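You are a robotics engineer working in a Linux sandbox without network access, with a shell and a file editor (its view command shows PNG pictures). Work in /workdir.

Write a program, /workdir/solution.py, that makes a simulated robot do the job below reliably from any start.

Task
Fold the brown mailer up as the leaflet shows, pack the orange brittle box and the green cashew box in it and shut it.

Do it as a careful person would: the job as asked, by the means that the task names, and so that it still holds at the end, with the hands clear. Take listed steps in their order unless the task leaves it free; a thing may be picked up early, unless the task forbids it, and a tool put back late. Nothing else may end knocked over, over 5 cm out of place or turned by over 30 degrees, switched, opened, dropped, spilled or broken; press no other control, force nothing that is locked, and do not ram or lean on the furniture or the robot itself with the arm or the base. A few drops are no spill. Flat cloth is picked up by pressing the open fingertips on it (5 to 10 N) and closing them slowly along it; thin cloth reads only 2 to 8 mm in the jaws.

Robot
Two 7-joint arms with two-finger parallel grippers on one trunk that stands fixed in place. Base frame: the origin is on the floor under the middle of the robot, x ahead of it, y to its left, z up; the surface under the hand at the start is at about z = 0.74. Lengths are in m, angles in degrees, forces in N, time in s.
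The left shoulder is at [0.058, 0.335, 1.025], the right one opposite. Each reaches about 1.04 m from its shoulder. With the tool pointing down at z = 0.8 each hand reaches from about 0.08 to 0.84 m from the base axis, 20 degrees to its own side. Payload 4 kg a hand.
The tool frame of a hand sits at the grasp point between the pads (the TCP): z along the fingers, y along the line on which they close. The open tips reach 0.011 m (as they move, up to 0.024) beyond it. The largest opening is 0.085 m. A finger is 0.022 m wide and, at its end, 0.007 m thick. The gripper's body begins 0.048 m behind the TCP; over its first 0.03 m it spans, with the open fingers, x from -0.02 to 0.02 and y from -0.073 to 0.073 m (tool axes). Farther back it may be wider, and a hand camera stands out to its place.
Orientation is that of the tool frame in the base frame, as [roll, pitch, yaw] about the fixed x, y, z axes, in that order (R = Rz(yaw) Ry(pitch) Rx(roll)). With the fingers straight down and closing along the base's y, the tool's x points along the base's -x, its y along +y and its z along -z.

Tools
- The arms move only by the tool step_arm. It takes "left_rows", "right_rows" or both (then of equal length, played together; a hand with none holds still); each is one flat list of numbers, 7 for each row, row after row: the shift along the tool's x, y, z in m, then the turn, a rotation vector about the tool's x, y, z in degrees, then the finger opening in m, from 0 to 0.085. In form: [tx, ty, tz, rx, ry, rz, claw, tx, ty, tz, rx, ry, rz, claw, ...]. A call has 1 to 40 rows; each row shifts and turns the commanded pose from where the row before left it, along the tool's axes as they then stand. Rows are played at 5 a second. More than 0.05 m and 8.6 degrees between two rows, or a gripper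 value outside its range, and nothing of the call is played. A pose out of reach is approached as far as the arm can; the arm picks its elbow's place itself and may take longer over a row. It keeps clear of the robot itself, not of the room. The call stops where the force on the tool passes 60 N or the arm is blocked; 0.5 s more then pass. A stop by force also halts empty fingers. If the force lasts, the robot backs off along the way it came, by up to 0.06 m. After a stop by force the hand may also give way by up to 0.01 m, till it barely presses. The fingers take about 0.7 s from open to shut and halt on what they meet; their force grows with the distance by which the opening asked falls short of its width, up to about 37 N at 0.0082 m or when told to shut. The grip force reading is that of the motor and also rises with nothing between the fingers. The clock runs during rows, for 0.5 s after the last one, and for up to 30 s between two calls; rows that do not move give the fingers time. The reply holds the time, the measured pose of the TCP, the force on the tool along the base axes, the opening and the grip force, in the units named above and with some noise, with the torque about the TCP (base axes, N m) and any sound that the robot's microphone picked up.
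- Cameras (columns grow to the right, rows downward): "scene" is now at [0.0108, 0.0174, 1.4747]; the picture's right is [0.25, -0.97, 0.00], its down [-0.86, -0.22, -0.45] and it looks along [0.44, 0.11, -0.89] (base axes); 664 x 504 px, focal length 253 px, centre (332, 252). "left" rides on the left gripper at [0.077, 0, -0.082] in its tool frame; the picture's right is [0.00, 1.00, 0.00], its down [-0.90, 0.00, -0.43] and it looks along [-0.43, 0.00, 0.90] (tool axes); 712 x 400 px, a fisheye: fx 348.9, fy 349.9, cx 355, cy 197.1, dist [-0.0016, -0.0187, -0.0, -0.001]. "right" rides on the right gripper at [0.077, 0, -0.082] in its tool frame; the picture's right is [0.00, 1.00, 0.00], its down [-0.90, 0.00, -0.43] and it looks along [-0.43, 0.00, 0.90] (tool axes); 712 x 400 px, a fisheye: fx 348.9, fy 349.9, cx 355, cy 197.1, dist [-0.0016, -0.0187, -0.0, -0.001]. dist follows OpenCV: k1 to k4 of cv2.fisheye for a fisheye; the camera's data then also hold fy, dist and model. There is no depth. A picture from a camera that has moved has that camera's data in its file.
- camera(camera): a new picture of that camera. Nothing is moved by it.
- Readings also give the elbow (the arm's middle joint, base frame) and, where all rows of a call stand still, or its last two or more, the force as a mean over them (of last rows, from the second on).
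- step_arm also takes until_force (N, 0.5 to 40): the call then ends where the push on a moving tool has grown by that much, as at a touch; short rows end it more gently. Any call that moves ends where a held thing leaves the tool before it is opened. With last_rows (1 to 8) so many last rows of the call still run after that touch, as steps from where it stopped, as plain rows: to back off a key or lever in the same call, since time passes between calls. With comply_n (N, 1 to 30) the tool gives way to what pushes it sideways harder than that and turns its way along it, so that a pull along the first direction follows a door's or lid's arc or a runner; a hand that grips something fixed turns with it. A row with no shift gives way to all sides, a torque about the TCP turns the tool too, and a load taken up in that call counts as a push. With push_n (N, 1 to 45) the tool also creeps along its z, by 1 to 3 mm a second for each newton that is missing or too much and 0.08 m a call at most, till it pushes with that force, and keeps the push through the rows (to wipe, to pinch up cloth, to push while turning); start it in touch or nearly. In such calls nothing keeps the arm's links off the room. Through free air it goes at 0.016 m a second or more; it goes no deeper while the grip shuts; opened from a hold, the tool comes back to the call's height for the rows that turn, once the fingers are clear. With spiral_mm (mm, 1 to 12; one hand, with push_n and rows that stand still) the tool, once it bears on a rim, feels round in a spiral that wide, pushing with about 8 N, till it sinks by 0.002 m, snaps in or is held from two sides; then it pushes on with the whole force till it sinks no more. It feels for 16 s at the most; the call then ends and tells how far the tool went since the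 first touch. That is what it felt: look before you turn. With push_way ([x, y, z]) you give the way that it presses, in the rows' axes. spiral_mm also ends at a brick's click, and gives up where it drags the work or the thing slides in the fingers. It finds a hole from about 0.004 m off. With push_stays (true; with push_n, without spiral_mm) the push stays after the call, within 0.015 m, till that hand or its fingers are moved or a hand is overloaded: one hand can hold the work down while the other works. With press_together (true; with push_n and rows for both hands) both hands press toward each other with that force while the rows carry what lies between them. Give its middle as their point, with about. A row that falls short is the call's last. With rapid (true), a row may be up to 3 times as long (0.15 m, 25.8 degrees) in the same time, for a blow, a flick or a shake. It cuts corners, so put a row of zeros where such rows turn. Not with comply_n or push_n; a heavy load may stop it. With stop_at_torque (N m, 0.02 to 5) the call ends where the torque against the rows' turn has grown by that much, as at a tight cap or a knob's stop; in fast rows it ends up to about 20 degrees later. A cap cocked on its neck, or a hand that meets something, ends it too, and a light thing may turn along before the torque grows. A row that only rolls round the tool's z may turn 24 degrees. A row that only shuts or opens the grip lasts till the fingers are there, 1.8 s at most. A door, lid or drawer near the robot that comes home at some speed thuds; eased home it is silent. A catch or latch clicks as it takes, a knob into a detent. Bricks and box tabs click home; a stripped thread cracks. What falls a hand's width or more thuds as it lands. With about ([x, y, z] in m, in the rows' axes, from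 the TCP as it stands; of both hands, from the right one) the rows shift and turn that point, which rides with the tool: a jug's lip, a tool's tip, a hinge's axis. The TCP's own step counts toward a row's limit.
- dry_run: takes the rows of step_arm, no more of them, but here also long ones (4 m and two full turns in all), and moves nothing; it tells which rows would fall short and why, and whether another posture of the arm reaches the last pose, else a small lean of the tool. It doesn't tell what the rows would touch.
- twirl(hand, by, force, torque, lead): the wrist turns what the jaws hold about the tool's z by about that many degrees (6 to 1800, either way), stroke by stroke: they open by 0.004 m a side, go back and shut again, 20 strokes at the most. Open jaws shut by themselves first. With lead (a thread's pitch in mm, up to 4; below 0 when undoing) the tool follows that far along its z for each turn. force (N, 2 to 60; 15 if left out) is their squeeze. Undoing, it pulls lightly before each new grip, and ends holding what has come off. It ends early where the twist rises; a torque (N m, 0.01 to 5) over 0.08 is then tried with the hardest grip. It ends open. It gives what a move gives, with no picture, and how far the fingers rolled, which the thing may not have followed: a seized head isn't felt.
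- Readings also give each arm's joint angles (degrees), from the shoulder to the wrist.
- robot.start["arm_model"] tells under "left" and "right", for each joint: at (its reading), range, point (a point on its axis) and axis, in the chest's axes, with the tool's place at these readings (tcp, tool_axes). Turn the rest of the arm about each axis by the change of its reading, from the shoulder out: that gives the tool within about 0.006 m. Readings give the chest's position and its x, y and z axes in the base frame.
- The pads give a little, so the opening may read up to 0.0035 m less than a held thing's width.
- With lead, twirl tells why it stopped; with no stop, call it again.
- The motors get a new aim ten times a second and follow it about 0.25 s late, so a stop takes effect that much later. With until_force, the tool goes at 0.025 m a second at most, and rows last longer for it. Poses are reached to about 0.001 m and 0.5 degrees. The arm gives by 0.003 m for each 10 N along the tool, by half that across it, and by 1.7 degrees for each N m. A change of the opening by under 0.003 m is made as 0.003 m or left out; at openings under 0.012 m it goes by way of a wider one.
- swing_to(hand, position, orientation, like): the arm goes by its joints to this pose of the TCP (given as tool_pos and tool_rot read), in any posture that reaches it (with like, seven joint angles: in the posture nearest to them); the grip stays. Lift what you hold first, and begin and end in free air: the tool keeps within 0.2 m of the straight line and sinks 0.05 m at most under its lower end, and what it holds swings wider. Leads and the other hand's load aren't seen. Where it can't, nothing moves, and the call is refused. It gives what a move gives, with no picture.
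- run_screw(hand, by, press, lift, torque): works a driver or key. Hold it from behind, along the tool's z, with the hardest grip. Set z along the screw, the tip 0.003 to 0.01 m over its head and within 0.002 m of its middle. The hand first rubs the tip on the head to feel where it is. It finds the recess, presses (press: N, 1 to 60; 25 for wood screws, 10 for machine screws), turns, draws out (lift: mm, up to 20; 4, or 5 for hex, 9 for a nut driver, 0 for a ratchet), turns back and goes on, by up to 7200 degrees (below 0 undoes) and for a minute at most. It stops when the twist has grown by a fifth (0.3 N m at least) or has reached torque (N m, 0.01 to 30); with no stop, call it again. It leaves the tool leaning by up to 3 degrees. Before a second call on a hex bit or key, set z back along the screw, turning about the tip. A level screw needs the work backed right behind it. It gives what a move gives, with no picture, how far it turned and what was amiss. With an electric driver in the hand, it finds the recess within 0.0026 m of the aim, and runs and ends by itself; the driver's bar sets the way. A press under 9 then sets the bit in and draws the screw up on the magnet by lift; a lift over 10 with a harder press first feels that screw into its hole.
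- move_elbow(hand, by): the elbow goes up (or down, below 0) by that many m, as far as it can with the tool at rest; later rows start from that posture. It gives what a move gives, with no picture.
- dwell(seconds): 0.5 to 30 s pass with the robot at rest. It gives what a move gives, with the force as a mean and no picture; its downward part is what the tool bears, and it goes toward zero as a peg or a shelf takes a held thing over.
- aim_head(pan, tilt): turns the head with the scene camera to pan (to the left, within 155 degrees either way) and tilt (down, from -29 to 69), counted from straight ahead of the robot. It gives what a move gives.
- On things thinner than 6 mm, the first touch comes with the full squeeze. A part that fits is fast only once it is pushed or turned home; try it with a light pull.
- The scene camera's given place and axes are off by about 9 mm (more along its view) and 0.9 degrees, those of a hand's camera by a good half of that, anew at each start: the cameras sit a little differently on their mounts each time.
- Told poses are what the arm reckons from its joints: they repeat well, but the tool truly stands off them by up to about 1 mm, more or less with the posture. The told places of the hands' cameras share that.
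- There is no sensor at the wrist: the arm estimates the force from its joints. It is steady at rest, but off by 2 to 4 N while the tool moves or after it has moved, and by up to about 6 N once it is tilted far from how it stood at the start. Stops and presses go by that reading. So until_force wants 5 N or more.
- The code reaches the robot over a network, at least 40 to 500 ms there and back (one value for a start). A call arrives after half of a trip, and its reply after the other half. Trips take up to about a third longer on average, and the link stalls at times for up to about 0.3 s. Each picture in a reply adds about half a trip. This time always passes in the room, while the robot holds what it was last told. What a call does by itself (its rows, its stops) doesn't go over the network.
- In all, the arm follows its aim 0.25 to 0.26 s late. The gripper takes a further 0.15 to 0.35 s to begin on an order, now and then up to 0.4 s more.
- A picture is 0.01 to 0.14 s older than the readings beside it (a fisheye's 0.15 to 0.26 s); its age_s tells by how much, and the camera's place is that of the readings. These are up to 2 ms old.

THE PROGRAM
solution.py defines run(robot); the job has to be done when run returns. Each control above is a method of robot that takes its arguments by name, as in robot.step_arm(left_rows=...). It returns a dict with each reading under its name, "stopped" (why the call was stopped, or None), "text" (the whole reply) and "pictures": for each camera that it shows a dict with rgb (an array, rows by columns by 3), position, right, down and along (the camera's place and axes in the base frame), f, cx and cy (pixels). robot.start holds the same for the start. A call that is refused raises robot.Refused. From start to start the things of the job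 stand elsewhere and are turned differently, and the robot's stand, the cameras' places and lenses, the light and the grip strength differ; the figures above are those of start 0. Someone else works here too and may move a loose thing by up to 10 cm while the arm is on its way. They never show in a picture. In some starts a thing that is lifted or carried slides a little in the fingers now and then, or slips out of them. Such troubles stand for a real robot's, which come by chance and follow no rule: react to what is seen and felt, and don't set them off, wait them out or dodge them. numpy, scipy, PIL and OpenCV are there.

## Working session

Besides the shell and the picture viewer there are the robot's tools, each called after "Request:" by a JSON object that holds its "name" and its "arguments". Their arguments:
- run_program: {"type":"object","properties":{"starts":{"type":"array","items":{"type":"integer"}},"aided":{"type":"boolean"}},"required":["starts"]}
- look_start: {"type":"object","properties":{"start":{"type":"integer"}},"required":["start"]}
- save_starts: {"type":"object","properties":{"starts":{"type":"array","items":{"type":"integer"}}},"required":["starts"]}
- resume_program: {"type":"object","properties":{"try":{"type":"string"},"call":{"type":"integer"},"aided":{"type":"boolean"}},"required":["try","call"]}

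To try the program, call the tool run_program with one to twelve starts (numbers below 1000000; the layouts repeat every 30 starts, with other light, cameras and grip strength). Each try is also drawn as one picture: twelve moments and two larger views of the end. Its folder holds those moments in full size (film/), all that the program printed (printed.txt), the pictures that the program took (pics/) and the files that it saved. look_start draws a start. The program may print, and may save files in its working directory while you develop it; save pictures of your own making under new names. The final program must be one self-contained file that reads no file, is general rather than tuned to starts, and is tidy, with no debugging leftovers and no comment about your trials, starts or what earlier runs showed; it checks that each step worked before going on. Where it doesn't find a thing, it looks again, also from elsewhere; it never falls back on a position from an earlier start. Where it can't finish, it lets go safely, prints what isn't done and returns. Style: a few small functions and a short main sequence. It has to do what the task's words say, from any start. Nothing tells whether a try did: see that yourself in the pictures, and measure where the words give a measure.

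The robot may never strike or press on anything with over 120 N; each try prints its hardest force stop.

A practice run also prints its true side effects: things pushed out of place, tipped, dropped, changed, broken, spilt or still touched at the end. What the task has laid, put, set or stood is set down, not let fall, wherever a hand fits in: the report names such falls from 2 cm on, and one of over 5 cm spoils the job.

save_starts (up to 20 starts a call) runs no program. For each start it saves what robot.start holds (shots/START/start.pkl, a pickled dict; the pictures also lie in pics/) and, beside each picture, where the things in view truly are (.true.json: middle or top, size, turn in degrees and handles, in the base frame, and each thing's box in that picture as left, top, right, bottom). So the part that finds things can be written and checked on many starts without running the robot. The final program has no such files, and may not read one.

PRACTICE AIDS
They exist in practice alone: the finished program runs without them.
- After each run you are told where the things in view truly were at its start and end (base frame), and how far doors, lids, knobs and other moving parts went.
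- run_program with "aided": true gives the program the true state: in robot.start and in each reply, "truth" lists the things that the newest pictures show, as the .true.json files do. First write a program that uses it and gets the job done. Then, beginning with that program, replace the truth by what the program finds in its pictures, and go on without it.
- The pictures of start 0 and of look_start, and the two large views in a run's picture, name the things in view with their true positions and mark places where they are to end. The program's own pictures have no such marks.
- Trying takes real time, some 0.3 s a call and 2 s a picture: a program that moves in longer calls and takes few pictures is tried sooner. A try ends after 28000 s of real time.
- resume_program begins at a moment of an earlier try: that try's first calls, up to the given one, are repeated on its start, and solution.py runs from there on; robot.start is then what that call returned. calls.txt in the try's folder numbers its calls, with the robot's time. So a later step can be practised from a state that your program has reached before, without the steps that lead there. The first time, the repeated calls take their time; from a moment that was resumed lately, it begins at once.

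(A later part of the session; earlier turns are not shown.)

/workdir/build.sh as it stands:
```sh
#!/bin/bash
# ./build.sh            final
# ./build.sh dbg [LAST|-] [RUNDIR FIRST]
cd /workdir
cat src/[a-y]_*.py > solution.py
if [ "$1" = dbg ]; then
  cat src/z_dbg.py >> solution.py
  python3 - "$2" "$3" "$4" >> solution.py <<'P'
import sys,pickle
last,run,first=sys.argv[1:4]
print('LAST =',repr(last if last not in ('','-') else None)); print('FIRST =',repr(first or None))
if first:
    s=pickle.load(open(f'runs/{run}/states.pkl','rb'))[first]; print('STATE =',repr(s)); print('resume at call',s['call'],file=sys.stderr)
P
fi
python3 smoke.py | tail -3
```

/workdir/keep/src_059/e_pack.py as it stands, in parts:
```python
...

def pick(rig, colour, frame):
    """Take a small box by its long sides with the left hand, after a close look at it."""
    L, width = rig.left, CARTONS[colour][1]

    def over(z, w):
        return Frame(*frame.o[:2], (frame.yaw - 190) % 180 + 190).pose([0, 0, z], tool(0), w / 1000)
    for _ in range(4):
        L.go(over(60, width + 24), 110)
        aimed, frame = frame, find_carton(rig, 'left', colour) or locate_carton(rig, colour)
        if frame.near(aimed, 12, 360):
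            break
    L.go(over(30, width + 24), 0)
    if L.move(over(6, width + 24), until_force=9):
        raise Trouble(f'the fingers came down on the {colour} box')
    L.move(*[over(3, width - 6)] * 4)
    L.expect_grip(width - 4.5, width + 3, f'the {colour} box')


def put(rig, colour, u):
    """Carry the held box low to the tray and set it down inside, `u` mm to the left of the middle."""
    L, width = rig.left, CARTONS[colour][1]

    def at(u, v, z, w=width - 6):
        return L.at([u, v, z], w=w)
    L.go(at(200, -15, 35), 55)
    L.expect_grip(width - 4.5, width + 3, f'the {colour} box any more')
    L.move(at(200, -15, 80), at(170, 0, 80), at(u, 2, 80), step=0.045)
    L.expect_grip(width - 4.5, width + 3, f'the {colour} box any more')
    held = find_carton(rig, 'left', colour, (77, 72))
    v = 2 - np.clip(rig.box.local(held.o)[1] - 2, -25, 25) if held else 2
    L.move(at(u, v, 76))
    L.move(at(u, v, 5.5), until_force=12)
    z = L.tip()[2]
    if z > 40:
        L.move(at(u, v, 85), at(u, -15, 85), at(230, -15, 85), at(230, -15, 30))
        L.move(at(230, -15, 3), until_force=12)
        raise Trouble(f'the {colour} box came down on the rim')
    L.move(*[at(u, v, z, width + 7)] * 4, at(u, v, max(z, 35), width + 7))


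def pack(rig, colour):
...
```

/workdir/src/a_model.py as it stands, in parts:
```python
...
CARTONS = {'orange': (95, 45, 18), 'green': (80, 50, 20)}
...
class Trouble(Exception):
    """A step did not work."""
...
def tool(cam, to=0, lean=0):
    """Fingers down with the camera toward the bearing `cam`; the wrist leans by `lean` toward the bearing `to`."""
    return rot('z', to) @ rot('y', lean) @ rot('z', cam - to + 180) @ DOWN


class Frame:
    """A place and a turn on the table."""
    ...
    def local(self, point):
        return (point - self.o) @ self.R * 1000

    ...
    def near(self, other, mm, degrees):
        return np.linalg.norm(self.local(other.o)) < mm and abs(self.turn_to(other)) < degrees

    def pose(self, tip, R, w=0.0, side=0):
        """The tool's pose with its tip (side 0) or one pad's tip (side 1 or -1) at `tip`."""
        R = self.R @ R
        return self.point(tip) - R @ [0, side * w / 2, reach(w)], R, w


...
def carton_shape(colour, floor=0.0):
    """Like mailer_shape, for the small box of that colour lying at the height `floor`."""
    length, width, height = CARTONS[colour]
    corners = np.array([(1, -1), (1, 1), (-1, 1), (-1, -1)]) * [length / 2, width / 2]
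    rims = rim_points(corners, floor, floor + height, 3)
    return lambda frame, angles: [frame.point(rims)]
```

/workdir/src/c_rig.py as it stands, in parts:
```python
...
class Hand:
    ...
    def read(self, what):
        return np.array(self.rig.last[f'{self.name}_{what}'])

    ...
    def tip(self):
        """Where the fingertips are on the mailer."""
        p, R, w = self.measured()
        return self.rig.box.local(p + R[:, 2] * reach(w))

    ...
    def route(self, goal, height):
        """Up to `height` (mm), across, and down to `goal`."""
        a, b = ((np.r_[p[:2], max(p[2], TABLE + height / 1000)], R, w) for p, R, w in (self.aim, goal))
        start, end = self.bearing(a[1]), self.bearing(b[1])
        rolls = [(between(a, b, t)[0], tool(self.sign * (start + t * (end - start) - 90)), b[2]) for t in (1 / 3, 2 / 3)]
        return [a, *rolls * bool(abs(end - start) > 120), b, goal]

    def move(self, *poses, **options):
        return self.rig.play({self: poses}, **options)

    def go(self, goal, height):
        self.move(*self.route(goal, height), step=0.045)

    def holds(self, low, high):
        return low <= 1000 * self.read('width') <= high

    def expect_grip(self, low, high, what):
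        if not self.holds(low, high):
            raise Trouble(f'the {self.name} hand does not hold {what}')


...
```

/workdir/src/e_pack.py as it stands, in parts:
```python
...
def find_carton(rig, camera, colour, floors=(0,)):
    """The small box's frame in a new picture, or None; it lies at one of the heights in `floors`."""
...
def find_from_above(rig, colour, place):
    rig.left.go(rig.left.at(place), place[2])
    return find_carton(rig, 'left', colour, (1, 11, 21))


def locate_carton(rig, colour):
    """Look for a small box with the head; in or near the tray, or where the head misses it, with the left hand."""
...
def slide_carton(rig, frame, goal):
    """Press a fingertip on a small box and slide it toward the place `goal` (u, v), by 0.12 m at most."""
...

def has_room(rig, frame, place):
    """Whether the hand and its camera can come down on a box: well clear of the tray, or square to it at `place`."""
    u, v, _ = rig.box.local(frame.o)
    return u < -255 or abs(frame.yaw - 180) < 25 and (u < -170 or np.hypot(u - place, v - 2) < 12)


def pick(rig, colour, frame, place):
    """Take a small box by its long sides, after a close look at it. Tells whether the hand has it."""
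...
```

Request:
{"name": "resume_program", "arguments": {"try": "runs/059_start21", "call": 185, "aided": true}}

```text
start 21: the program ran to its end; ended at 606 s after 112 calls; force stops 0; side effects: order brittle was dropped, not set down; order cashews was dropped, not set down; orange brittle box was let fall 7 cm into its place; green cashew box was let fall 5 cm into its place; picture: runs/061_start21/film.png
truly, at the start (base frame, m): brown mailer middle [0.391, -0.115, 0.741], turned -84.0 degrees; orange brittle box middle [0.285, 0.25, 0.749], turned 22.0 degrees; brown mailer inside top [0.395, -0.114, 0.743], turned -84.0 degrees; green cashew box middle [0.415, 0.282, 0.75], turned -168.0 degrees; leaflet middle [0.63, 0.301, 0.873], turned -98.0 degrees; brown mailer back wall middle [0.484, -0.106, 0.741], turned to -0.0 degrees (shut 90.0, open 0.0); brown mailer right outer wall middle [0.405, -0.249, 0.741], turned to 0.0 degrees (shut 90.0, open 0.0); brown mailer right back ear middle [0.495, -0.233, 0.741], turned to 0.0 degrees (shut 90.0, open 0.0); brown mailer right wall top middle [0.408, -0.284, 0.741], turned to 0.0 degrees (shut 90.0, open 0.0); brown mailer front wall middle [0.299, -0.124, 0.741], turned to 0.0 degrees (shut 90.0, open 0.0); brown mailer right front ear middle [0.313, -0.251, 0.741], turned to -0.0 degrees (shut 90.0, open 0.0); brown mailer right inner wall middle [0.411, -0.318, 0.741], turned to 0.0 degrees (shut 90.0, open 0.0); brown mailer lid middle [0.575, -0.097, 0.741], turned to -0.0 degrees (shut 90.0, open 0.0); brown mailer right lid wing middle [0.587, -0.212, 0.741], turned to 0.0 degrees (shut 90.0, open 0.0); brown mailer left back ear middle [0.47, 0.021, 0.741], turned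 to 0.0 degrees (shut 90.0, open 0.0); brown mailer left outer wall middle [0.378, 0.02, 0.741], turned to 0.0 degrees (shut 90.0, open 0.0)
truly, at the end (base frame, m): brown mailer middle [0.436, -0.221, 0.741], turned -91.0 degrees; orange brittle box middle [0.439, -0.168, 0.752], turned -1.0 degrees; brown mailer inside top [0.44, -0.222, 0.743], turned -91.0 degrees; green cashew box middle [0.44, -0.205, 0.764], turned 179.0 degrees; brown mailer left lid wing middle [0.501, -0.107, 0.865], turned to -0.1 degrees (shut 90.0, open 0.0); brown mailer right lid wing middle [0.498, -0.338, 0.865], turned to 0.9 degrees (shut 90.0, open 0.0); brown mailer left wall top middle [0.437, -0.121, 0.804], turned to 92.5 degrees (shut 90.0, open 0.0); brown mailer right wall top middle [0.435, -0.322, 0.804], turned to 91.7 degrees (shut 90.0, open 0.0); brown mailer left outer wall middle [0.438, -0.118, 0.773], turned to 89.6 degrees (shut 90.0, open 0.0); brown mailer right outer wall middle [0.435, -0.325, 0.773], turned to 89.6 degrees (shut 90.0, open 0.0); brown mailer left inner wall middle [0.437, -0.125, 0.773], turned to 86.8 degrees (shut 90.0, open 0.0); brown mailer right inner wall middle [0.435, -0.318, 0.773], turned to 87.7 degrees (shut 90.0, open 0.0); brown mailer left back ear middle [0.472, -0.122, 0.772], turned to 89.5 degrees (shut 90.0, open 0.0); brown mailer right back ear middle [0.47, -0.322, 0.772], turned to 89.5 degrees (shut 90.0, open 0.0); brown mailer lid middle [0.5, -0.222, 0.864], turned to -0.7 degrees (shut 90.0, open 0.0); brown mailer tuck flap middle [0.502, -0.222, 0.952], turned to -0.0 degrees (shut 90.0, open 0.0)
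truly, parts that move: brown mailer back wall turns from 90 (shut) to 0 (open) degrees: -0 at the start, -0 to 89.3 on the way, 89.3 at the end; brown mailer right outer wall turns from 90 (shut) to 0 (open) degrees: 0 at the start, 0 to 89.6 on the way, 89.6 at the end; brown mailer right back ear turns from 90 (shut) to 0 (open) degrees: 0 at the start, 0 to 89.5 on the way, 89.5 at the end; brown mailer right wall top turns from 90 (shut) to 0 (open) degrees: 0 at the start, 0 to 91.7 on the way, 91.7 at the end; brown mailer front wall turns from 90 (shut) to 0 (open) degrees: 0 at the start, 0 to 90.3 on the way, 90.3 at the end; brown mailer right front ear turns from 90 (shut) to 0 (open) degrees: -0 at the start, -0 to 89.5 on the way, 89.5 at the end; brown mailer right inner wall turns from 90 (shut) to 0 (open) degrees: 0 at the start, 0 to 87.7 on the way, 87.7 at the end; brown mailer lid turns from 90 (shut) to 0 (open) degrees: -0 at the start, -0.8 to -0 on the way, -0.7 at the end
orange box: test drop
failed: orange box
green box: test drop
failed: green box
```

```bash
cd /workdir && ./lg 1 | grep -vE "fit brown|PRINT|park|let_go|share 0.[0-4]" | sed -E 's/ R1[0-9]+,-[0-9]+,1[0-9]+ f[-0-9,]+//; s/STOP stopped in row ([0-9]+).*\|/STOP\1 |/' | cut -c1-130
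```

```text
== orange box (resume at call 185, t=444.0)
    fit orange [186] share 1.00 err -2,5 y-0.3  0.0s
187 pick L-472,-162,61 w70 f0,-0,-0 e31 | M0,1 y0.2 B=89 F=90 lbe=90 li=87 lo=90 lt=92 rbe=90 ri=88 ro=90 rt=92
    fit orange [188] share 0.98 err -1,0 y-0.4  0.0s
189 pick L-468,-159,58 w70 f0,-1,0 e31 | M0,1 y0.2
190 pick L-468,-158,6 w70 f0,-0,1 e28 | M0,1 y0.2
191 pick L-468,-158,3 w43 f1,-0,-0 e28 | M0,1 y0.2
192 put L-266,-16,81 w43 f1,-0,-2 e26 | M0,1 y0.2 orange@-266,-14,87 y90
193 put L-50,-1,81 w43 f0,0,-1 e11 | M0,1 y0.2 orange@-51,0,87 y90
194 put L-51,-1,81 w55 f1,1,0 e11 | M0,1 y0.2 orange@-50,0,12 y91
195 put.dwell L-51,-1,81 w55 f1,1,0 e11 | M0,1 y0.2
   DROPPED [([0.436, -0.17, 0.752], 0, 0.0)]
202 raise_elbow.move_elbow L-180,-30,141 f-0,1,-0 e23 | M0,1 y0.2
!! FAILED orange box
== orange box+ (resume at call 202, t=469.7)
    fit orange [203] share 0.74 err 17,-2 y0.4  0.0s
204 find_from_above L-185,-21,200 f1,1,0 e21 | M0,1 y0.2
    fit orange [205] share 1.00 err 0,-2 y-0.6  0.0s
    fit orange [205] share 0.80 err -2,2 y-0.7  0.0s
    fit orange [206] share 0.80 err 10,-2 y0.3  0.0s
207 find_from_above L-185,-21,200 f1,1,0 e21 | M0,1 y0.2
    fit orange [208] share 1.00 err 0,-2 y-0.5  0.0s
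    fit orange [208] share 0.79 err -2,2 y-0.5  0.0s
209 slide_carton L-48,-1,80 f-1,-1,-0 e9 | M0,1 y0.2
210 slide_carton L-48,-1,20 f0,0,1 STOP3 | M0,1 y0.2
211 slide_carton L-22,1,27 f0,0,-1 e6 | M3,1 y0.1 orange@-45,1,12 y91
    fit orange [212] share 0.67 err 21,-1 y-0.4  0.0s
213 find_from_above L-186,-21,199 f2,1,0 e21 | M3,1 y0.1
    fit orange [214] share 1.00 err -1,-3 y-0.4  0.0s
    fit orange [214] share 0.82 err -3,2 y-0.4  0.0s
    fit orange [215] share 0.79 err 8,-3 y0.1  0.0s
216 find_from_above L-185,-21,199 f2,1,0 e21 | M3,1 y0.1
    fit orange [217] share 1.00 err -0,-3 y-0.4  0.0s
    fit orange [217] share 0.84 err -3,2 y-0.4  0.0s
218 slide_carton L-42,-1,80 f1,-0,-1 e8 | M3,1 y0.1
219 slide_carton L-42,-1,20 f1,0,1 STOP3 | M3,1 y0.1
220 slide_carton L-22,2,27 f2,-1,-2 e6 | M4,1 y0.0 orange@-30,2,12 y92
    fit orange [221] share 0.56 err 20,-2 y179.3  0.0s
222 find_from_above L-185,-20,199 f1,-0,-0 e21 | M4,1 y0.0
    fit orange [223] share 1.00 err 0,-2 y-0.3  0.0s
    fit orange [223] share 0.83 err -2,3 y-0.3  0.0s
224 pick L-27,3,60 w59 f0,1,-1 e7 | M4,1 y0.0
    fit orange [225] share 0.62 err -0,2 y0.4  0.0s
226 pick L-31,2,58 w59 f0,1,-2 e7 | M4,1 y0.0 lfe=90
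227 pick L-31,2,6 w59 f2,-0,1 e6 | M2,1 y0.2 orange@-32,2,12 y92
228 pick L-31,2,3 w43 f2,0,1 e6 | M2,1 y0.2
229 carry L-22,2,20 w43 f1,-0,-1 e6 | M2,1 y0.2 orange@-22,2,29 y90
230 put L-22,2,5 w43 f1,-0,-1 e5 | M2,1 y0.2 rfe=90 orange@-22,2,14 y90
231 put L-22,2,41 w52 f-0,-0,-0 e6 | M2,1 y0.2 orange@-22,2,12 y90
232 pack L-9,2,34 f1,-1,-0 e5 | M2,1 y0.2 orange@-48,3,12 y92
233 find_from_above L1,-5,149 f1,0,-0 e6 | M2,1 y0.2
    fit orange [234] share 1.00 err -0,-0 y-0.7  0.0s
    fit orange [234] share 0.95 err 1,-2 y0.1  0.0s
== green box (resume at call 238, t=520.1)
    fit green [239] share 1.00 err 0,-5 y179.6  0.0s
240 pick L-508,-28,59 w74 f0,-1,0 e35 | M0,0 y-0.0
    fit green [241] share 1.00 err 1,0 y-179.4  0.0s
242 pick L-503,-27,57 w74 f-0,-1,-0 e34 | M0,0 y-0.0
243 pick L-502,-28,5 w74 f1,1,1 e33 | M0,0 y-0.0
244 pick L-502,-27,2 w48 f1,0,-2 e34 | M0,0 y-0.0
245 put L-264,-15,79 w48 f-0,-0,-0 e22 | M0,0 y-0.0 green@-264,-15,87 y270
246 put L-29,5,81 w48 f1,-0,-2 e7 | M0,0 y-0.0 green@-29,5,89 y270
247 put L-29,5,80 w60 f1,1,-1 e7 | M0,0 y-0.0 green@-15,5,25 y-88
248 put.dwell L-29,5,80 w60 f1,0,-1 e7 | M0,0 y-0.0
   DROPPED [([0.441, -0.207, 0.765], 33, -179.0)]
!! FAILED green box
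== green box+ (resume at call 254, t=543.9)
    fit green [255] share 0.56 err -13,13 y178.4  0.0s
256 find_from_above L-185,-20,199 f1,-1,-0 e21 | M0,0 y-0.0
    fit green [258] share 0.57 err -13,13 y178.7  0.0s
259 find_from_above L-185,-20,199 f1,-1,-0 e21 | M0,0 y-0.0
261 slide_carton L-2,9,80 f0,1,0 e5 | M0,0 y-0.0
262 slide_carton L-2,10,30 f2,-0,1 STOP3 | M0,0 y-0.0
263 slide_carton L25,1,37 f0,1,-2 e3 | M0,0 y-0.0
    fit green [264] share 0.87 err -15,12 y-1.2  0.0s
265 find_from_above L-186,-20,200 f2,0,-0 e21 | M0,0 y-0.0
    fit green [266] share 0.51 err -4,16 y179.7  0.0s
    fit green [266] share 0.51 err -2,10 y179.7  0.0s
    fit green [267] share 0.56 err -12,12 y179.6  0.0s
268 find_from_above L-186,-19,199 f2,0,-1 e21 | M0,0 y-0.0
270 slide_carton L-10,4,80 f1,-0,-1 e6 | M0,0 y-0.0
271 slide_carton L-10,4,35 f1,1,1 STOP3 | M0,0 y-0.0
272 slide_carton L25,2,42 f1,1,-1 e3 | M0,0 y-0.0
    fit green [273] share 0.90 err -14,11 y-2.1  0.0s
274 find_from_above L-185,-21,200 f1,1,-1 e21 | M0,0 y-0.0
    fit green [276] share 0.57 err -12,11 y-1.1  0.0s
277 find_from_above L-186,-21,200 f1,1,-1 e21 | M0,0 y-0.0
279 slide_carton L-7,9,82 f1,0,0 e6 | M0,0 y-0.0
280 slide_carton L-6,9,31 f2,0,1 STOP3 | M0,0 y-0.0
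281 slide_carton L25,1,39 f1,1,-2 e3 | M-1,0 y-0.1
    fit green [282] share 0.86 err -15,12 y-1.6  0.0s
283 find_from_above L-186,-20,199 f1,0,0 e21 | M-1,0 y-0.1
    fit green [285] share 0.60 err -13,12 y-1.5  0.0s
286 find_from_above L-186,-20,199 f1,0,0 e21 | M-1,0 y-0.1
    fit green [287] share 0.50 err 0,5 y-0.6  0.0s
288 slide_carton L-12,3,80 f-0,-0,-0 e6 | M-1,0 y-0.1
289 slide_carton L-12,4,35 f2,-0,0 STOP3 | M-1,0 y-0.1
290 slide_carton L26,2,42 f0,-0,-1 e3 | M-1,0 y-0.1
291 find_from_above L-0,-5,150 f1,1,-1 e6 | M-1,0 y-0.1
    fit green [292] share 0.51 err -3,-1 y178.6  0.0s
    fit green [292] share 0.78 err 0,-0 y-179.6  0.0s
    fit green [292] share 0.53 err 1,1 y178.5  0.0s
297 raise_elbow.move_elbow L-182,-28,140 f-1,0,0 e23 | M-1,0 y-0.1
END {'lw': 0, 'rw': 1, 'lt': 92, 'rt': 92, 'lo': 90, 'ro': 90, 'li': 87, 'ri': 88, 'lbe': 90, 'rbe': 90, 'LID': -1, 'T': 0, 'F': 9
```

```bash
cd /workdir && python3 - <<'E'
e='src/e_pack.py'
s=open(e).read()
a=s.index("def has_room(")
s=s[:a]+'''def pick(rig, colour, frame):
    """Take a small box by its long sides, after a close look at it. Tells whether the hand has it."""
    L, width = rig.left, CARTONS[colour][1]

    def over(z, w=width + 24):
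        return frame.pose([0, 0, z], tool(0), w / 1000)

    def turned(seen, least):
        return Frame(*seen.o[:2], (seen.yaw - least) % 180 + least)
    for _ in range(4):
        frame = aimed = turned(frame, 160 + 100 * frame.o[1])  # the wrist's range of roll shifts along the table
        if rig.box.local(frame.o)[0] > (-170 if frame.yaw < 205 else -255):  # no room for the hand or its camera
            return False
        L.go(over(60), 110)
        frame = turned(find_carton(rig, 'left', colour) or locate_carton(rig, colour), aimed.yaw - 90)
        if frame.near(aimed, 12, 10):
            break
    else:
        return False
    L.move(over(58))
    if not L.move(over(6), until_force=9):
        L.move(*[over(3, width - 6)] * 4)
        if L.holds(width - 4.5, width + 3):
            return True
        L.move(*[over(6)] * 3)
    L.move(over(110))
    return False


def put(rig, colour, place):
    """Carry the held box low to the tray and set it down inside, at u = `place`."""
    L, width = rig.left, CARTONS[colour][1]

    def at(u, v, z, w=width - 6):
        return L.at([-u, v, z], w=w)

    def carry(*poses):
        L.move(*poses, step=0.045)
        L.expect_grip(width - 4.5, width + 3, f'the {colour} box any more')
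    u = max(L.tip()[0], -265)
    carry(*L.route(at(u, -15, 45), 45))
    held = find_carton(rig, 'left', colour, (42, 37))
    v = 2 - np.clip(rig.box.local(held.o)[1] + 15, -25, 25) if held else 2
    carry(at(max(u, -210), v, 45), at(-170, v, 80), at(-62, v, 78), at(-22, v, 50), at(place, v, 48))
    L.move(at(place, v, 5.5), until_force=12)
    z = L.tip()[2]
    if z > 35:
        L.move(at(place, v, 85), at(place, -15, 85), at(-265, -15, 85), at(-265, -15, 30))
        L.move(at(-265, -15, 3), until_force=12)
        raise Trouble(f'the {colour} box came down on the rim')
    L.move(*[at(place, v, z, width + 7)] * 4, at(place, v, 35, width + 7))


def push_left(L):
    """Make room for the second box."""
    L.move(L.at([0, 2, 35], w=20), *[L.at([-18, 2, 35])] * 3, *[L.at([u, 2, 8]) for u in (-18, -6, 6, 15)], L.at([10, 2, 35]))


def pack(rig, colour):
    """Put a small box in the tray, and look from above whether it lies clear of where the lid's flaps go."""
    for _ in range(4):
        if pick(rig, colour, locate_carton(rig, colour)):
            put(rig, colour, -22 if min(rig.packed.values(), default=1) > 0 else 26)
            if not rig.packed:
                push_left(rig.left)
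            break
        frame = locate_carton(rig, colour)
        u = rig.box.local(frame.o)[0]
        if abs(u) < 100:
            slide_carton(rig, frame, (np.clip(u, -35, 35), 2))
            break
        slide_carton(rig, frame, (-280 if abs(u + 280) > 30 else -340, -15))
    frame = find_from_above(rig, colour, (0, -5, 150))
    if frame:
        rim = rig.box.local(carton_shape(colour)(frame, {})[0][0])[:, :2]
        if (np.abs(rim - [0, 2]) < [88, 59]).all():
            rig.packed[colour] = rim[:, 0].mean()
'''
open(e,'w').write(s)
E
./build.sh dbg
```

```text
The mailer is folded, packed and shut.
smoke ok 192
```

Request:
{"name": "run_program", "arguments": {"starts": [23,11,26,29,3,12], "aided": true}}

```text
start 23: the program ran to its end; ended at 843 s after 340 calls; force stops 0; side effects: none; picture: runs/062_start23/film.png
truly, at the start (base frame, m): brown mailer middle [0.422, -0.135, 0.741], turned 162.0 degrees; orange brittle box middle [0.416, 0.128, 0.749], turned -28.0 degrees; brown mailer inside top [0.421, -0.139, 0.743], turned 162.0 degrees; green cashew box middle [0.499, 0.299, 0.75], turned -126.0 degrees; leaflet middle [0.684, 0.27, 0.873], turned -90.0 degrees; brown mailer left outer wall middle [0.55, -0.177, 0.741], turned to 0.0 degrees (shut 90.0, open 0.0); brown mailer left back ear middle [0.515, -0.262, 0.741], turned to 0.0 degrees (shut 90.0, open 0.0); brown mailer left wall top middle [0.584, -0.188, 0.741], turned to 0.0 degrees (shut 90.0, open 0.0); brown mailer left inner wall middle [0.616, -0.198, 0.741], turned to 0.0 degrees (shut 90.0, open 0.0); brown mailer back wall middle [0.393, -0.223, 0.741], turned to -0.0 degrees (shut 90.0, open 0.0); brown mailer left front ear middle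 [0.572, -0.087, 0.741], turned to -0.0 degrees (shut 90.0, open 0.0); brown mailer front wall middle [0.451, -0.047, 0.741], turned to 0.0 degrees (shut 90.0, open 0.0); brown mailer left lid wing middle [0.474, -0.347, 0.741], turned to 0.0 degrees (shut 90.0, open 0.0); brown mailer lid middle [0.365, -0.31, 0.741], turned to -0.0 degrees (shut 90.0, open 0.0); brown mailer right back ear middle [0.273, -0.182, 0.741], turned to 0.0 degrees (shut 90.0, open 0.0); brown mailer right outer wall middle [0.294, -0.093, 0.741], turned to -0.0 degrees (shut 90.0, open 0.0)
truly, at the end (base frame, m): brown mailer left wall top middle [0.438, -0.125, 0.804], turned to 90.7 degrees (shut 90.0, open 0.0); brown mailer right wall top middle [0.448, -0.325, 0.804], turned to 90.9 degrees (shut 90.0, open 0.0); brown mailer left outer wall middle [0.438, -0.122, 0.773], turned to 89.6 degrees (shut 90.0, open 0.0); brown mailer right outer wall middle [0.448, -0.329, 0.773], turned to 89.6 degrees (shut 90.0, open 0.0); brown mailer left lid wing middle [0.439, -0.134, 0.779], turned to 91.5 degrees (shut 90.0, open 0.0); brown mailer left inner wall middle [0.438, -0.129, 0.773], turned to 88.7 degrees (shut 90.0, open 0.0); brown mailer right lid wing middle [0.448, -0.317, 0.779], turned to 90.2 degrees (shut 90.0, open 0.0); brown mailer right inner wall middle [0.448, -0.322, 0.773], turned to 88.5 degrees (shut 90.0, open 0.0); brown mailer lid middle [0.443, -0.225, 0.802], turned to 91.0 degrees (shut 90.0, open 0.0); brown mailer front wall middle [0.381, -0.228, 0.773], turned to 89.2 degrees (shut 90.0, open 0.0); brown mailer tuck flap middle [0.384, -0.228, 0.772], turned to 88.6 degrees (shut 90.0, open 0.0); brown mailer back wall middle [0.504, -0.222, 0.773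], turned to 91.2 degrees (shut 90.0, open 0.0); leaflet middle [0.684, 0.27, 0.873], turned -90.0 degrees
truly, parts that move: brown mailer left outer wall turns from 90 (shut) to 0 (open) degrees: 0 at the start, -0.1 to 90.5 on the way, 89.6 at the end; brown mailer left back ear turns from 90 (shut) to 0 (open) degrees: 0 at the start, -5.6 to 146 on the way, 89.6 at the end; brown mailer left wall top turns from 90 (shut) to 0 (open) degrees: 0 at the start, 0 to 92.4 on the way, 90.7 at the end; brown mailer left inner wall turns from 90 (shut) to 0 (open) degrees: 0 at the start, -0.1 to 139.5 on the way, 88.7 at the end; brown mailer back wall turns from 90 (shut) to 0 (open) degrees: -0 at the start, -0 to 138.2 on the way, 91.2 at the end; brown mailer left front ear turns from 90 (shut) to 0 (open) degrees: -0 at the start, -0 to 146.4 on the way, 89.5 at the end; brown mailer front wall turns from 90 (shut) to 0 (open) degrees: 0 at the start, 0 to 133 on the way, 89.2 at the end; brown mailer left lid wing turns from 90 (shut) to 0 (open) degrees: 0 at the start, -1.9 to 154.8 on the way, 91.5 at the end
failed: front wall
The mailer is folded, packed and shut.

start 11: the program ran to its end; ended at 814 s after 312 calls; force stops 0; side effects: none; picture: runs/062_start11/film.png
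truly, at the start (base frame, m): brown mailer middle [0.46, -0.067, 0.741], turned -138.0 degrees; orange brittle box middle [0.415, 0.197, 0.749], turned 135.0 degrees; brown mailer inside top [0.462, -0.07, 0.743], turned -138.0 degrees; green cashew box middle [0.533, 0.265, 0.75], turned -49.0 degrees; brown mailer back wall middle [0.521, -0.137, 0.741], turned to -0.0 degrees (shut 90.0, open 0.0); brown mailer lid middle [0.582, -0.205, 0.741], turned to -0.0 degrees (shut 90.0, open 0.0); brown mailer left back ear middle [0.616, -0.051, 0.741], turned to 0.0 degrees (shut 90.0, open 0.0); brown mailer right back ear middle [0.425, -0.22, 0.741], turned to 0.0 degrees (shut 90.0, open 0.0); brown mailer left lid wing middle [0.669, -0.129, 0.741], turned to 0.0 degrees (shut 90.0, open 0.0); brown mailer right lid wing middle [0.496, -0.282, 0.741], turned to 0.0 degrees (shut 90.0, open 0.0); brown mailer left outer wall middle [0.561, 0.023, 0.741], turned to 0.0 degrees (shut 90.0, open 0.0); brown mailer right outer wall middle [0.359, -0.157, 0.741], turned to 0.0 degrees (shut 90.0, open 0.0); brown mailer tuck flap middle [0.64, -0.271, 0.741], turned to -0.0 degrees (shut 90.0, open 0.0); brown mailer front wall middle [0.398, 0.002, 0.741], turned to 0.0 degrees (shut 90.0, open 0.0); brown mailer left wall top middle [0.587, 0.046, 0.741], turned to 0.0 degrees (shut 90.0, open 0.0); brown mailer right wall top middle [0.332, -0.18, 0.741], turned to 0.0 degrees (shut 90.0, open 0.0)
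truly, at the end (base frame, m): brown mailer left wall top middle [0.439, -0.121, 0.804], turned to 92.6 degrees (shut 90.0, open 0.0); brown mailer right wall top middle [0.434, -0.322, 0.805], turned to 90.4 degrees (shut 90.0, open 0.0); brown mailer left outer wall middle [0.439, -0.118, 0.773], turned to 89.6 degrees (shut 90.0, open 0.0); brown mailer left lid wing middle [0.439, -0.13, 0.779], turned to 90.7 degrees (shut 90.0, open 0.0); brown mailer right outer wall middle [0.434, -0.325, 0.773], turned to 89.6 degrees (shut 90.0, open 0.0); brown mailer left inner wall middle [0.439, -0.125, 0.773], turned to 86.7 degrees (shut 90.0, open 0.0); brown mailer right lid wing middle [0.435, -0.313, 0.779], turned to 91.7 degrees (shut 90.0, open 0.0); brown mailer right inner wall middle [0.435, -0.318, 0.773], turned to 88.9 degrees (shut 90.0, open 0.0); brown mailer lid middle [0.437, -0.221, 0.802], turned to 91.0 degrees (shut 90.0, open 0.0); brown mailer front wall middle [0.375, -0.22, 0.773], turned to 89.2 degrees (shut 90.0, open 0.0); brown mailer tuck flap middle [0.378, -0.22, 0.772], turned to 88.6 degrees (shut 90.0, open 0.0); brown mailer back wall middle [0.498, -0.223, 0.773], turned to 91.2 degrees (shut 90.0, open 0.0)
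truly, parts that move: brown mailer back wall turns from 90 (shut) to 0 (open) degrees: -0 at the start, -0.1 to 138.3 on the way, 91.2 at the end; brown mailer lid turns from 90 (shut) to 0 (open) degrees: -0 at the start, -8.6 to 91 on the way, 91 at the end; brown mailer left back ear turns from 90 (shut) to 0 (open) degrees: 0 at the start, -5.7 to 145.8 on the way, 89.6 at the end; brown mailer right back ear turns from 90 (shut) to 0 (open) degrees: 0 at the start, -6.2 to 146.1 on the way, 89.6 at the end; brown mailer left lid wing turns from 90 (shut) to 0 (open) degrees: 0 at the start, -1.6 to 153.4 on the way, 90.7 at the end; brown mailer right lid wing turns from 90 (shut) to 0 (open) degrees: 0 at the start, 0 to 155 on the way, 91.7 at the end; brown mailer left outer wall turns from 90 (shut) to 0 (open) degrees: 0 at the start, 0 to 90.4 on the way, 89.6 at the end; brown mailer right outer wall turns from 90 (shut) to 0 (open) degrees: 0 at the start, 0 to 90.5 on the way, 89.6 at the end
The mailer is folded, packed and shut.

start 26: the program ran to its end; ended at 486 s after 193 calls; force stops 1, the hardest at 60 N; side effects: none; picture: runs/062_start26/film.png
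truly, at the start (base frame, m): brown mailer middle [0.496, -0.098, 0.741], turned -97.0 degrees; orange brittle box middle [0.403, 0.232, 0.749], turned -147.0 degrees; brown mailer inside top [0.5, -0.098, 0.743], turned -97.0 degrees; green cashew box middle [0.328, 0.078, 0.75], turned 74.0 degrees; brown mailer left inner wall middle [0.522, 0.105, 0.741], turned to 0.0 degrees (shut 90.0, open 0.0); leaflet middle [0.726, 0.272, 0.873], turned -90.0 degrees; brown mailer left wall top middle [0.518, 0.071, 0.741], turned to 0.0 degrees (shut 90.0, open 0.0); brown mailer right outer wall middle [0.479, -0.232, 0.741], turned to 0.0 degrees (shut 90.0, open 0.0); brown mailer right back ear middle [0.57, -0.236, 0.741], turned to 0.0 degrees (shut 90.0, open 0.0); brown mailer right wall top middle [0.474, -0.266, 0.741], turned to 0.0 degrees (shut 90.0, open 0.0); brown mailer left outer wall middle [0.513, 0.036, 0.741], turned to 0.0 degrees (shut 90.0, open 0.0); brown mailer right inner wall middle [0.47, -0.3, 0.741], turned to 0.0 degrees (shut 90.0, open 0.0); brown mailer right front ear middle [0.389, -0.212, 0.741], turned to -0.0 degrees (shut 90.0, open 0.0); brown mailer back wall middle [0.588, -0.11, 0.741], turned to -0.0 degrees (shut 90.0, open 0.0); brown mailer left front ear middle [0.421, 0.04, 0.741], turned to -0.0 degrees (shut 90.0, open 0.0); brown mailer front wall middle [0.404, -0.086, 0.741], turned to 0.0 degrees (shut 90.0, open 0.0)
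truly, at the end (base frame, m): brown mailer middle [0.454, -0.228, 0.741], turned -91.0 degrees; orange brittle box middle [0.403, 0.232, 0.749], turned -147.0 degrees; brown mailer inside top [0.458, -0.228, 0.743], turned -91.0 degrees; green cashew box middle [0.328, 0.078, 0.75], turned 74.0 degrees; brown mailer right front ear middle [0.376, -0.328, 0.779], turned to 86.2 degrees (shut 90.0, open 0.0); brown mailer right inner wall middle [0.452, -0.432, 0.742], turned to 0.0 degrees (shut 90.0, open 0.0); brown mailer right wall top middle [0.453, -0.398, 0.742], turned to 0.9 degrees (shut 90.0, open 0.0); brown mailer left inner wall middle [0.457, -0.024, 0.742], turned to -0.1 degrees (shut 90.0, open 0.0); brown mailer left front ear middle [0.367, -0.099, 0.754], turned to -1.5 degrees (shut 90.0, open 0.0); brown mailer left wall top middle [0.456, -0.058, 0.742], turned to 0.6 degrees (shut 90.0, open 0.0); brown mailer right lid wing middle [0.56, -0.344, 0.857], turned to 0.9 degrees (shut 90.0, open 0.0); brown mailer right outer wall middle [0.453, -0.363, 0.742], turned to 0.1 degrees (shut 90.0, open 0.0); brown mailer right back ear middle [0.501, -0.33, 0.78], turned to 86.6 degrees (shut 90.0, open 0.0); brown mailer left lid wing middle [0.563, -0.113, 0.857], turned to 0.1 degrees (shut 90.0, open 0.0); brown mailer left outer wall middle [0.456, -0.093, 0.742], turned to 0.0 degrees (shut 90.0, open 0.0); brown mailer left back ear middle [0.503, -0.128, 0.78], turned to 89.2 degrees (shut 90.0, open 0.0)
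truly, parts that move: brown mailer left inner wall turns from 90 (shut) to 0 (open) degrees: 0 at the start, -0.1 to 0 on the way, -0.1 at the end; brown mailer left wall top turns from 90 (shut) to 0 (open) degrees: 0 at the start, 0 to 0.7 on the way, 0.6 at the end; brown mailer right outer wall turns from 90 (shut) to 0 (open) degrees: 0 at the start, 0 to 0.3 on the way, 0.1 at the end; brown mailer right back ear turns from 90 (shut) to 0 (open) degrees: 0 at the start, -6.6 to 146.8 on the way, 86.6 at the end; brown mailer right wall top turns from 90 (shut) to 0 (open) degrees: 0 at the start, -0.1 to 1.2 on the way, 0.9 at the end; brown mailer left outer wall turns from 90 (shut) to 0 (open) degrees: 0 at the start, 0 to 0.6 on the way, 0 at the end; brown mailer right inner wall turns from 90 (shut) to 0 (open) degrees: 0 at the start, 0 to 0.2 on the way, 0 at the end; brown mailer right front ear turns from 90 (shut) to 0 (open) degrees: -0 at the start, -0.7 to 145.7 on the way, 86.2 at the end
failed: left ears
failed: left ears+
failed: left ears++
failed: left ears+++
failed: left ears++++
Stopped: left ears failed five times. Not done: left ears, right side lifted, right side wall, left side lifted, left side wall, orange box, green box, tuck flap, right wing, left wing, lid tucked in, lid pressed home.

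start 29: the program ran to its end; ended at 715 s after 296 calls; force stops 0; side effects: none; picture: runs/062_start29/film.png
truly, at the start (base frame, m): brown mailer middle [0.441, -0.084, 0.741], turned -120.0 degrees; orange brittle box middle [0.44, 0.199, 0.749], turned -168.0 degrees; brown mailer inside top [0.444, -0.086, 0.743], turned -120.0 degrees; green cashew box middle [0.561, 0.258, 0.75], turned 78.0 degrees; leaflet middle [0.784, 0.27, 0.873], turned -90.0 degrees; brown mailer back wall middle [0.521, -0.132, 0.741], turned to -0.0 degrees (shut 90.0, open 0.0); brown mailer front wall middle [0.361, -0.037, 0.741], turned to 0.0 degrees (shut 90.0, open 0.0); brown mailer right outer wall middle [0.372, -0.201, 0.741], turned to 0.0 degrees (shut 90.0, open 0.0); brown mailer right back ear middle [0.455, -0.241, 0.741], turned to 0.0 degrees (shut 90.0, open 0.0); brown mailer left outer wall middle [0.509, 0.032, 0.741], turned to 0.0 degrees (shut 90.0, open 0.0); brown mailer left back ear middle [0.585, -0.021, 0.741], turned to 0.0 degrees (shut 90.0, open 0.0); brown mailer right front ear middle [0.297, -0.148, 0.741], turned to -0.0 degrees (shut 90.0, open 0.0); brown mailer right wall top middle [0.355, -0.231, 0.741], turned to 0.0 degrees (shut 90.0, open 0.0); brown mailer lid middle [0.6, -0.178, 0.741], turned to -0.0 degrees (shut 90.0, open 0.0); brown mailer left front ear middle [0.427, 0.072, 0.741], turned to -0.0 degrees (shut 90.0, open 0.0); brown mailer left wall top middle [0.527, 0.062, 0.741], turned to 0.0 degrees (shut 90.0, open 0.0)
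truly, at the end (base frame, m): brown mailer left wall top middle [0.437, -0.123, 0.804], turned to 92.7 degrees (shut 90.0, open 0.0); brown mailer right wall top middle [0.433, -0.323, 0.804], turned to 91.8 degrees (shut 90.0, open 0.0); brown mailer left outer wall middle [0.437, -0.119, 0.773], turned to 89.6 degrees (shut 90.0, open 0.0); brown mailer right outer wall middle [0.433, -0.326, 0.773], turned to 89.6 degrees (shut 90.0, open 0.0); brown mailer left lid wing middle [0.437, -0.131, 0.779], turned to 91.2 degrees (shut 90.0, open 0.0); brown mailer right lid wing middle [0.434, -0.314, 0.779], turned to 91.5 degrees (shut 90.0, open 0.0); brown mailer left inner wall middle [0.437, -0.127, 0.773], turned to 86.7 degrees (shut 90.0, open 0.0); brown mailer right inner wall middle [0.433, -0.319, 0.773], turned to 87.5 degrees (shut 90.0, open 0.0); brown mailer lid middle [0.435, -0.223, 0.802], turned to 91.0 degrees (shut 90.0, open 0.0); brown mailer front wall middle [0.373, -0.222, 0.773], turned to 89.2 degrees (shut 90.0, open 0.0); brown mailer tuck flap middle [0.376, -0.222, 0.772], turned to 88.6 degrees (shut 90.0, open 0.0); brown mailer back wall middle [0.496, -0.224, 0.773], turned to 91.2 degrees (shut 90.0, open 0.0)
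truly, parts that move: brown mailer back wall turns from 90 (shut) to 0 (open) degrees: -0 at the start, -0 to 137.9 on the way, 91.2 at the end; brown mailer front wall turns from 90 (shut) to 0 (open) degrees: 0 at the start, 0 to 132.4 on the way, 89.2 at the end; brown mailer right outer wall turns from 90 (shut) to 0 (open) degrees: 0 at the start, 0 to 90.4 on the way, 89.6 at the end; brown mailer right back ear turns from 90 (shut) to 0 (open) degrees: 0 at the start, -5.2 to 145.1 on the way, 89.6 at the end; brown mailer left outer wall turns from 90 (shut) to 0 (open) degrees: 0 at the start, 0 to 90.5 on the way, 89.6 at the end; brown mailer left back ear turns from 90 (shut) to 0 (open) degrees: 0 at the start, -5 to 148 on the way, 89.6 at the end; brown mailer right front ear turns from 90 (shut) to 0 (open) degrees: -0 at the start, -0.8 to 148 on the way, 89.5 at the end; brown mailer right wall top turns from 90 (shut) to 0 (open) degrees: 0 at the start, -0.2 to 99.1 on the way, 91.8 at the end
The mailer is folded, packed and shut.

start 3: the program ran to its end; ended at 291 s after 125 calls; force stops 0; side effects: none; picture: runs/062_start3/film.png
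truly, at the start (base frame, m): brown mailer middle [0.408, -0.102, 0.741], turned -94.0 degrees; orange brittle box middle [0.435, 0.285, 0.749], turned 44.0 degrees; brown mailer inside top [0.412, -0.103, 0.743], turned -94.0 degrees; green cashew box middle [0.529, 0.123, 0.75], turned 69.0 degrees; brown mailer right back ear middle [0.491, -0.236, 0.741], turned to 0.0 degrees (shut 90.0, open 0.0); brown mailer right outer wall middle [0.399, -0.237, 0.741], turned to 0.0 degrees (shut 90.0, open 0.0); brown mailer right lid wing middle [0.585, -0.23, 0.741], turned to 0.0 degrees (shut 90.0, open 0.0); brown mailer right wall top middle [0.396, -0.272, 0.741], turned to 0.0 degrees (shut 90.0, open 0.0); brown mailer right inner wall middle [0.394, -0.306, 0.741], turned to 0.0 degrees (shut 90.0, open 0.0); brown mailer back wall middle [0.501, -0.109, 0.741], turned to -0.0 degrees (shut 90.0, open 0.0); leaflet middle [0.684, 0.27, 0.873], turned -90.0 degrees; brown mailer lid middle [0.592, -0.115, 0.741], turned to -0.0 degrees (shut 90.0, open 0.0); brown mailer right front ear middle [0.308, -0.223, 0.741], turned to -0.0 degrees (shut 90.0, open 0.0); brown mailer tuck flap middle [0.68, -0.121, 0.741], turned to -0.0 degrees (shut 90.0, open 0.0); brown mailer front wall middle [0.315, -0.096, 0.741], turned to 0.0 degrees (shut 90.0, open 0.0); brown mailer left inner wall middle [0.422, 0.101, 0.741], turned to 0.0 degrees (shut 90.0, open 0.0)
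truly, at the end (base frame, m): brown mailer middle [0.457, -0.242, 0.741], turned -90.0 degrees; orange brittle box middle [0.435, 0.285, 0.749], turned 44.0 degrees; brown mailer inside top [0.461, -0.242, 0.743], turned -90.0 degrees; green cashew box middle [0.529, 0.123, 0.75], turned 69.0 degrees; brown mailer right lid wing middle [0.546, -0.358, 0.862], turned to 1.1 degrees (shut 90.0, open 0.0); brown mailer right front ear middle [0.367, -0.369, 0.755], turned to 11.6 degrees (shut 90.0, open 0.0); brown mailer left inner wall middle [0.458, -0.038, 0.742], turned to -0.0 degrees (shut 90.0, open 0.0); brown mailer right wall top middle [0.456, -0.412, 0.742], turned to 0.7 degrees (shut 90.0, open 0.0); brown mailer left lid wing middle [0.548, -0.128, 0.862], turned to 0.0 degrees (shut 90.0, open 0.0); brown mailer right inner wall middle [0.456, -0.447, 0.742], turned to 0.2 degrees (shut 90.0, open 0.0); brown mailer right outer wall middle [0.456, -0.377, 0.742], turned to 0.0 degrees (shut 90.0, open 0.0); brown mailer left wall top middle [0.458, -0.073, 0.742], turned to 0.5 degrees (shut 90.0, open 0.0); brown mailer left front ear middle [0.368, -0.114, 0.751], turned to 1.0 degrees (shut 90.0, open 0.0); brown mailer right back ear middle [0.523, -0.37, 0.771], turned to 4.2 degrees (shut 90.0, open 0.0); brown mailer left outer wall middle [0.458, -0.107, 0.742], turned to 0.0 degrees (shut 90.0, open 0.0); brown mailer left back ear middle [0.527, -0.115, 0.771], turned to -0.5 degrees (shut 90.0, open 0.0)
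truly, parts that move: brown mailer right back ear turns from 90 (shut) to 0 (open) degrees: 0 at the start, -6.8 to 64 on the way, 4.2 at the end; brown mailer right outer wall turns from 90 (shut) to 0 (open) degrees: 0 at the start, 0 to 0.1 on the way, 0 at the end; brown mailer right lid wing turns from 90 (shut) to 0 (open) degrees: 0 at the start, 0 to 1.3 on the way, 1.1 at the end; brown mailer right wall top turns from 90 (shut) to 0 (open) degrees: 0 at the start, -0.2 to 0.9 on the way, 0.7 at the end; brown mailer right inner wall turns from 90 (shut) to 0 (open) degrees: 0 at the start, 0 to 0.3 on the way, 0.2 at the end; brown mailer back wall turns from 90 (shut) to 0 (open) degrees: -0 at the start, -0 to 138.7 on the way, 76.6 at the end; brown mailer lid turns from 90 (shut) to 0 (open) degrees: -0 at the start, -0.3 to 0.4 on the way, 0.3 at the end; brown mailer right front ear turns from 90 (shut) to 0 (open) degrees: -0 at the start, -0.7 to 62.1 on the way, 11.6 at the end
failed: front wall
failed: front wall+
failed: front wall++
failed: front wall+++
failed: front wall++++
Stopped: front wall failed five times. Not done: front wall, right ears, left ears, right side lifted, right side wall, left side lifted, left side wall, orange box, green box, tuck flap, right wing, left wing, lid tucked in, lid pressed home.

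start 12: the program ran to its end; ended at 859 s after 313 calls; force stops 0; side effects: none; picture: runs/062_start12/film.png
truly, at the start (base frame, m): brown mailer middle [0.34, -0.104, 0.741], turned -119.0 degrees; orange brittle box middle [0.345, 0.212, 0.749], turned -31.0 degrees; brown mailer inside top [0.343, -0.106, 0.743], turned -119.0 degrees; green cashew box middle [0.479, 0.23, 0.75], turned 43.0 degrees; leaflet middle [0.65, 0.26, 0.873], turned -91.0 degrees; brown mailer lid middle [0.501, -0.195, 0.741], turned to -0.0 degrees (shut 90.0, open 0.0); brown mailer tuck flap middle [0.577, -0.238, 0.741], turned to -0.0 degrees (shut 90.0, open 0.0); brown mailer right lid wing middle [0.445, -0.296, 0.741], turned to 0.0 degrees (shut 90.0, open 0.0); brown mailer back wall middle [0.421, -0.15, 0.741], turned to -0.0 degrees (shut 90.0, open 0.0); brown mailer right back ear middle [0.357, -0.26, 0.741], turned to 0.0 degrees (shut 90.0, open 0.0); brown mailer left lid wing middle [0.558, -0.095, 0.741], turned to 0.0 degrees (shut 90.0, open 0.0); brown mailer left inner wall middle [0.44, 0.074, 0.741], turned to 0.0 degrees (shut 90.0, open 0.0); brown mailer left back ear middle [0.482, -0.038, 0.741], turned to 0.0 degrees (shut 90.0, open 0.0); brown mailer left wall top middle [0.423, 0.044, 0.741], turned to 0.0 degrees (shut 90.0, open 0.0); brown mailer right outer wall middle [0.274, -0.222, 0.741], turned to 0.0 degrees (shut 90.0, open 0.0); brown mailer right wall top middle [0.257, -0.252, 0.741], turned to 0.0 degrees (shut 90.0, open 0.0)
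truly, at the end (base frame, m): brown mailer right wall top middle [0.438, -0.326, 0.804], turned to 90.5 degrees (shut 90.0, open 0.0); brown mailer left wall top middle [0.439, -0.126, 0.804], turned to 92.4 degrees (shut 90.0, open 0.0); brown mailer left outer wall middle [0.439, -0.123, 0.773], turned to 89.6 degrees (shut 90.0, open 0.0); brown mailer right outer wall middle [0.438, -0.33, 0.773], turned to 89.6 degrees (shut 90.0, open 0.0); brown mailer left lid wing middle [0.439, -0.134, 0.78], turned to 90.8 degrees (shut 90.0, open 0.0); brown mailer right lid wing middle [0.438, -0.317, 0.78], turned to 91.8 degrees (shut 90.0, open 0.0); brown mailer right inner wall middle [0.438, -0.322, 0.773], turned to 88.8 degrees (shut 90.0, open 0.0); brown mailer left inner wall middle [0.439, -0.13, 0.773], turned to 86.9 degrees (shut 90.0, open 0.0); brown mailer lid middle [0.439, -0.226, 0.803], turned to 90.4 degrees (shut 90.0, open 0.0); brown mailer tuck flap middle [0.38, -0.226, 0.774], turned to 89.2 degrees (shut 90.0, open 0.0); brown mailer front wall middle [0.377, -0.226, 0.773], turned to 89.7 degrees (shut 90.0, open 0.0); brown mailer back wall middle [0.5, -0.226, 0.773], turned to 90.7 degrees (shut 90.0, open 0.0); leaflet middle [0.65, 0.26, 0.873], turned -91.0 degrees
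truly, parts that move: brown mailer lid turns from 90 (shut) to 0 (open) degrees: -0 at the start, -3 to 90.4 on the way, 90.4 at the end; brown mailer tuck flap turns from 90 (shut) to 0 (open) degrees: -0 at the start, -0 to 128 on the way, 89.2 at the end; brown mailer right lid wing turns from 90 (shut) to 0 (open) degrees: 0 at the start, 0 to 155.3 on the way, 91.8 at the end; brown mailer back wall turns from 90 (shut) to 0 (open) degrees: -0 at the start, -0 to 138.4 on the way, 90.7 at the end; brown mailer right back ear turns from 90 (shut) to 0 (open) degrees: 0 at the start, -6.2 to 147.6 on the way, 89.6 at the end; brown mailer left lid wing turns from 90 (shut) to 0 (open) degrees: 0 at the start, -2.1 to 153.5 on the way, 90.8 at the end; brown mailer left inner wall turns from 90 (shut) to 0 (open) degrees: 0 at the start, 0 to 109.5 on the way, 86.9 at the end; brown mailer left back ear turns from 90 (shut) to 0 (open) degrees: 0 at the start, -5.8 to 148 on the way, 89.6 at the end
failed: lid tucked in
The mailer is folded, packed and shut.
```

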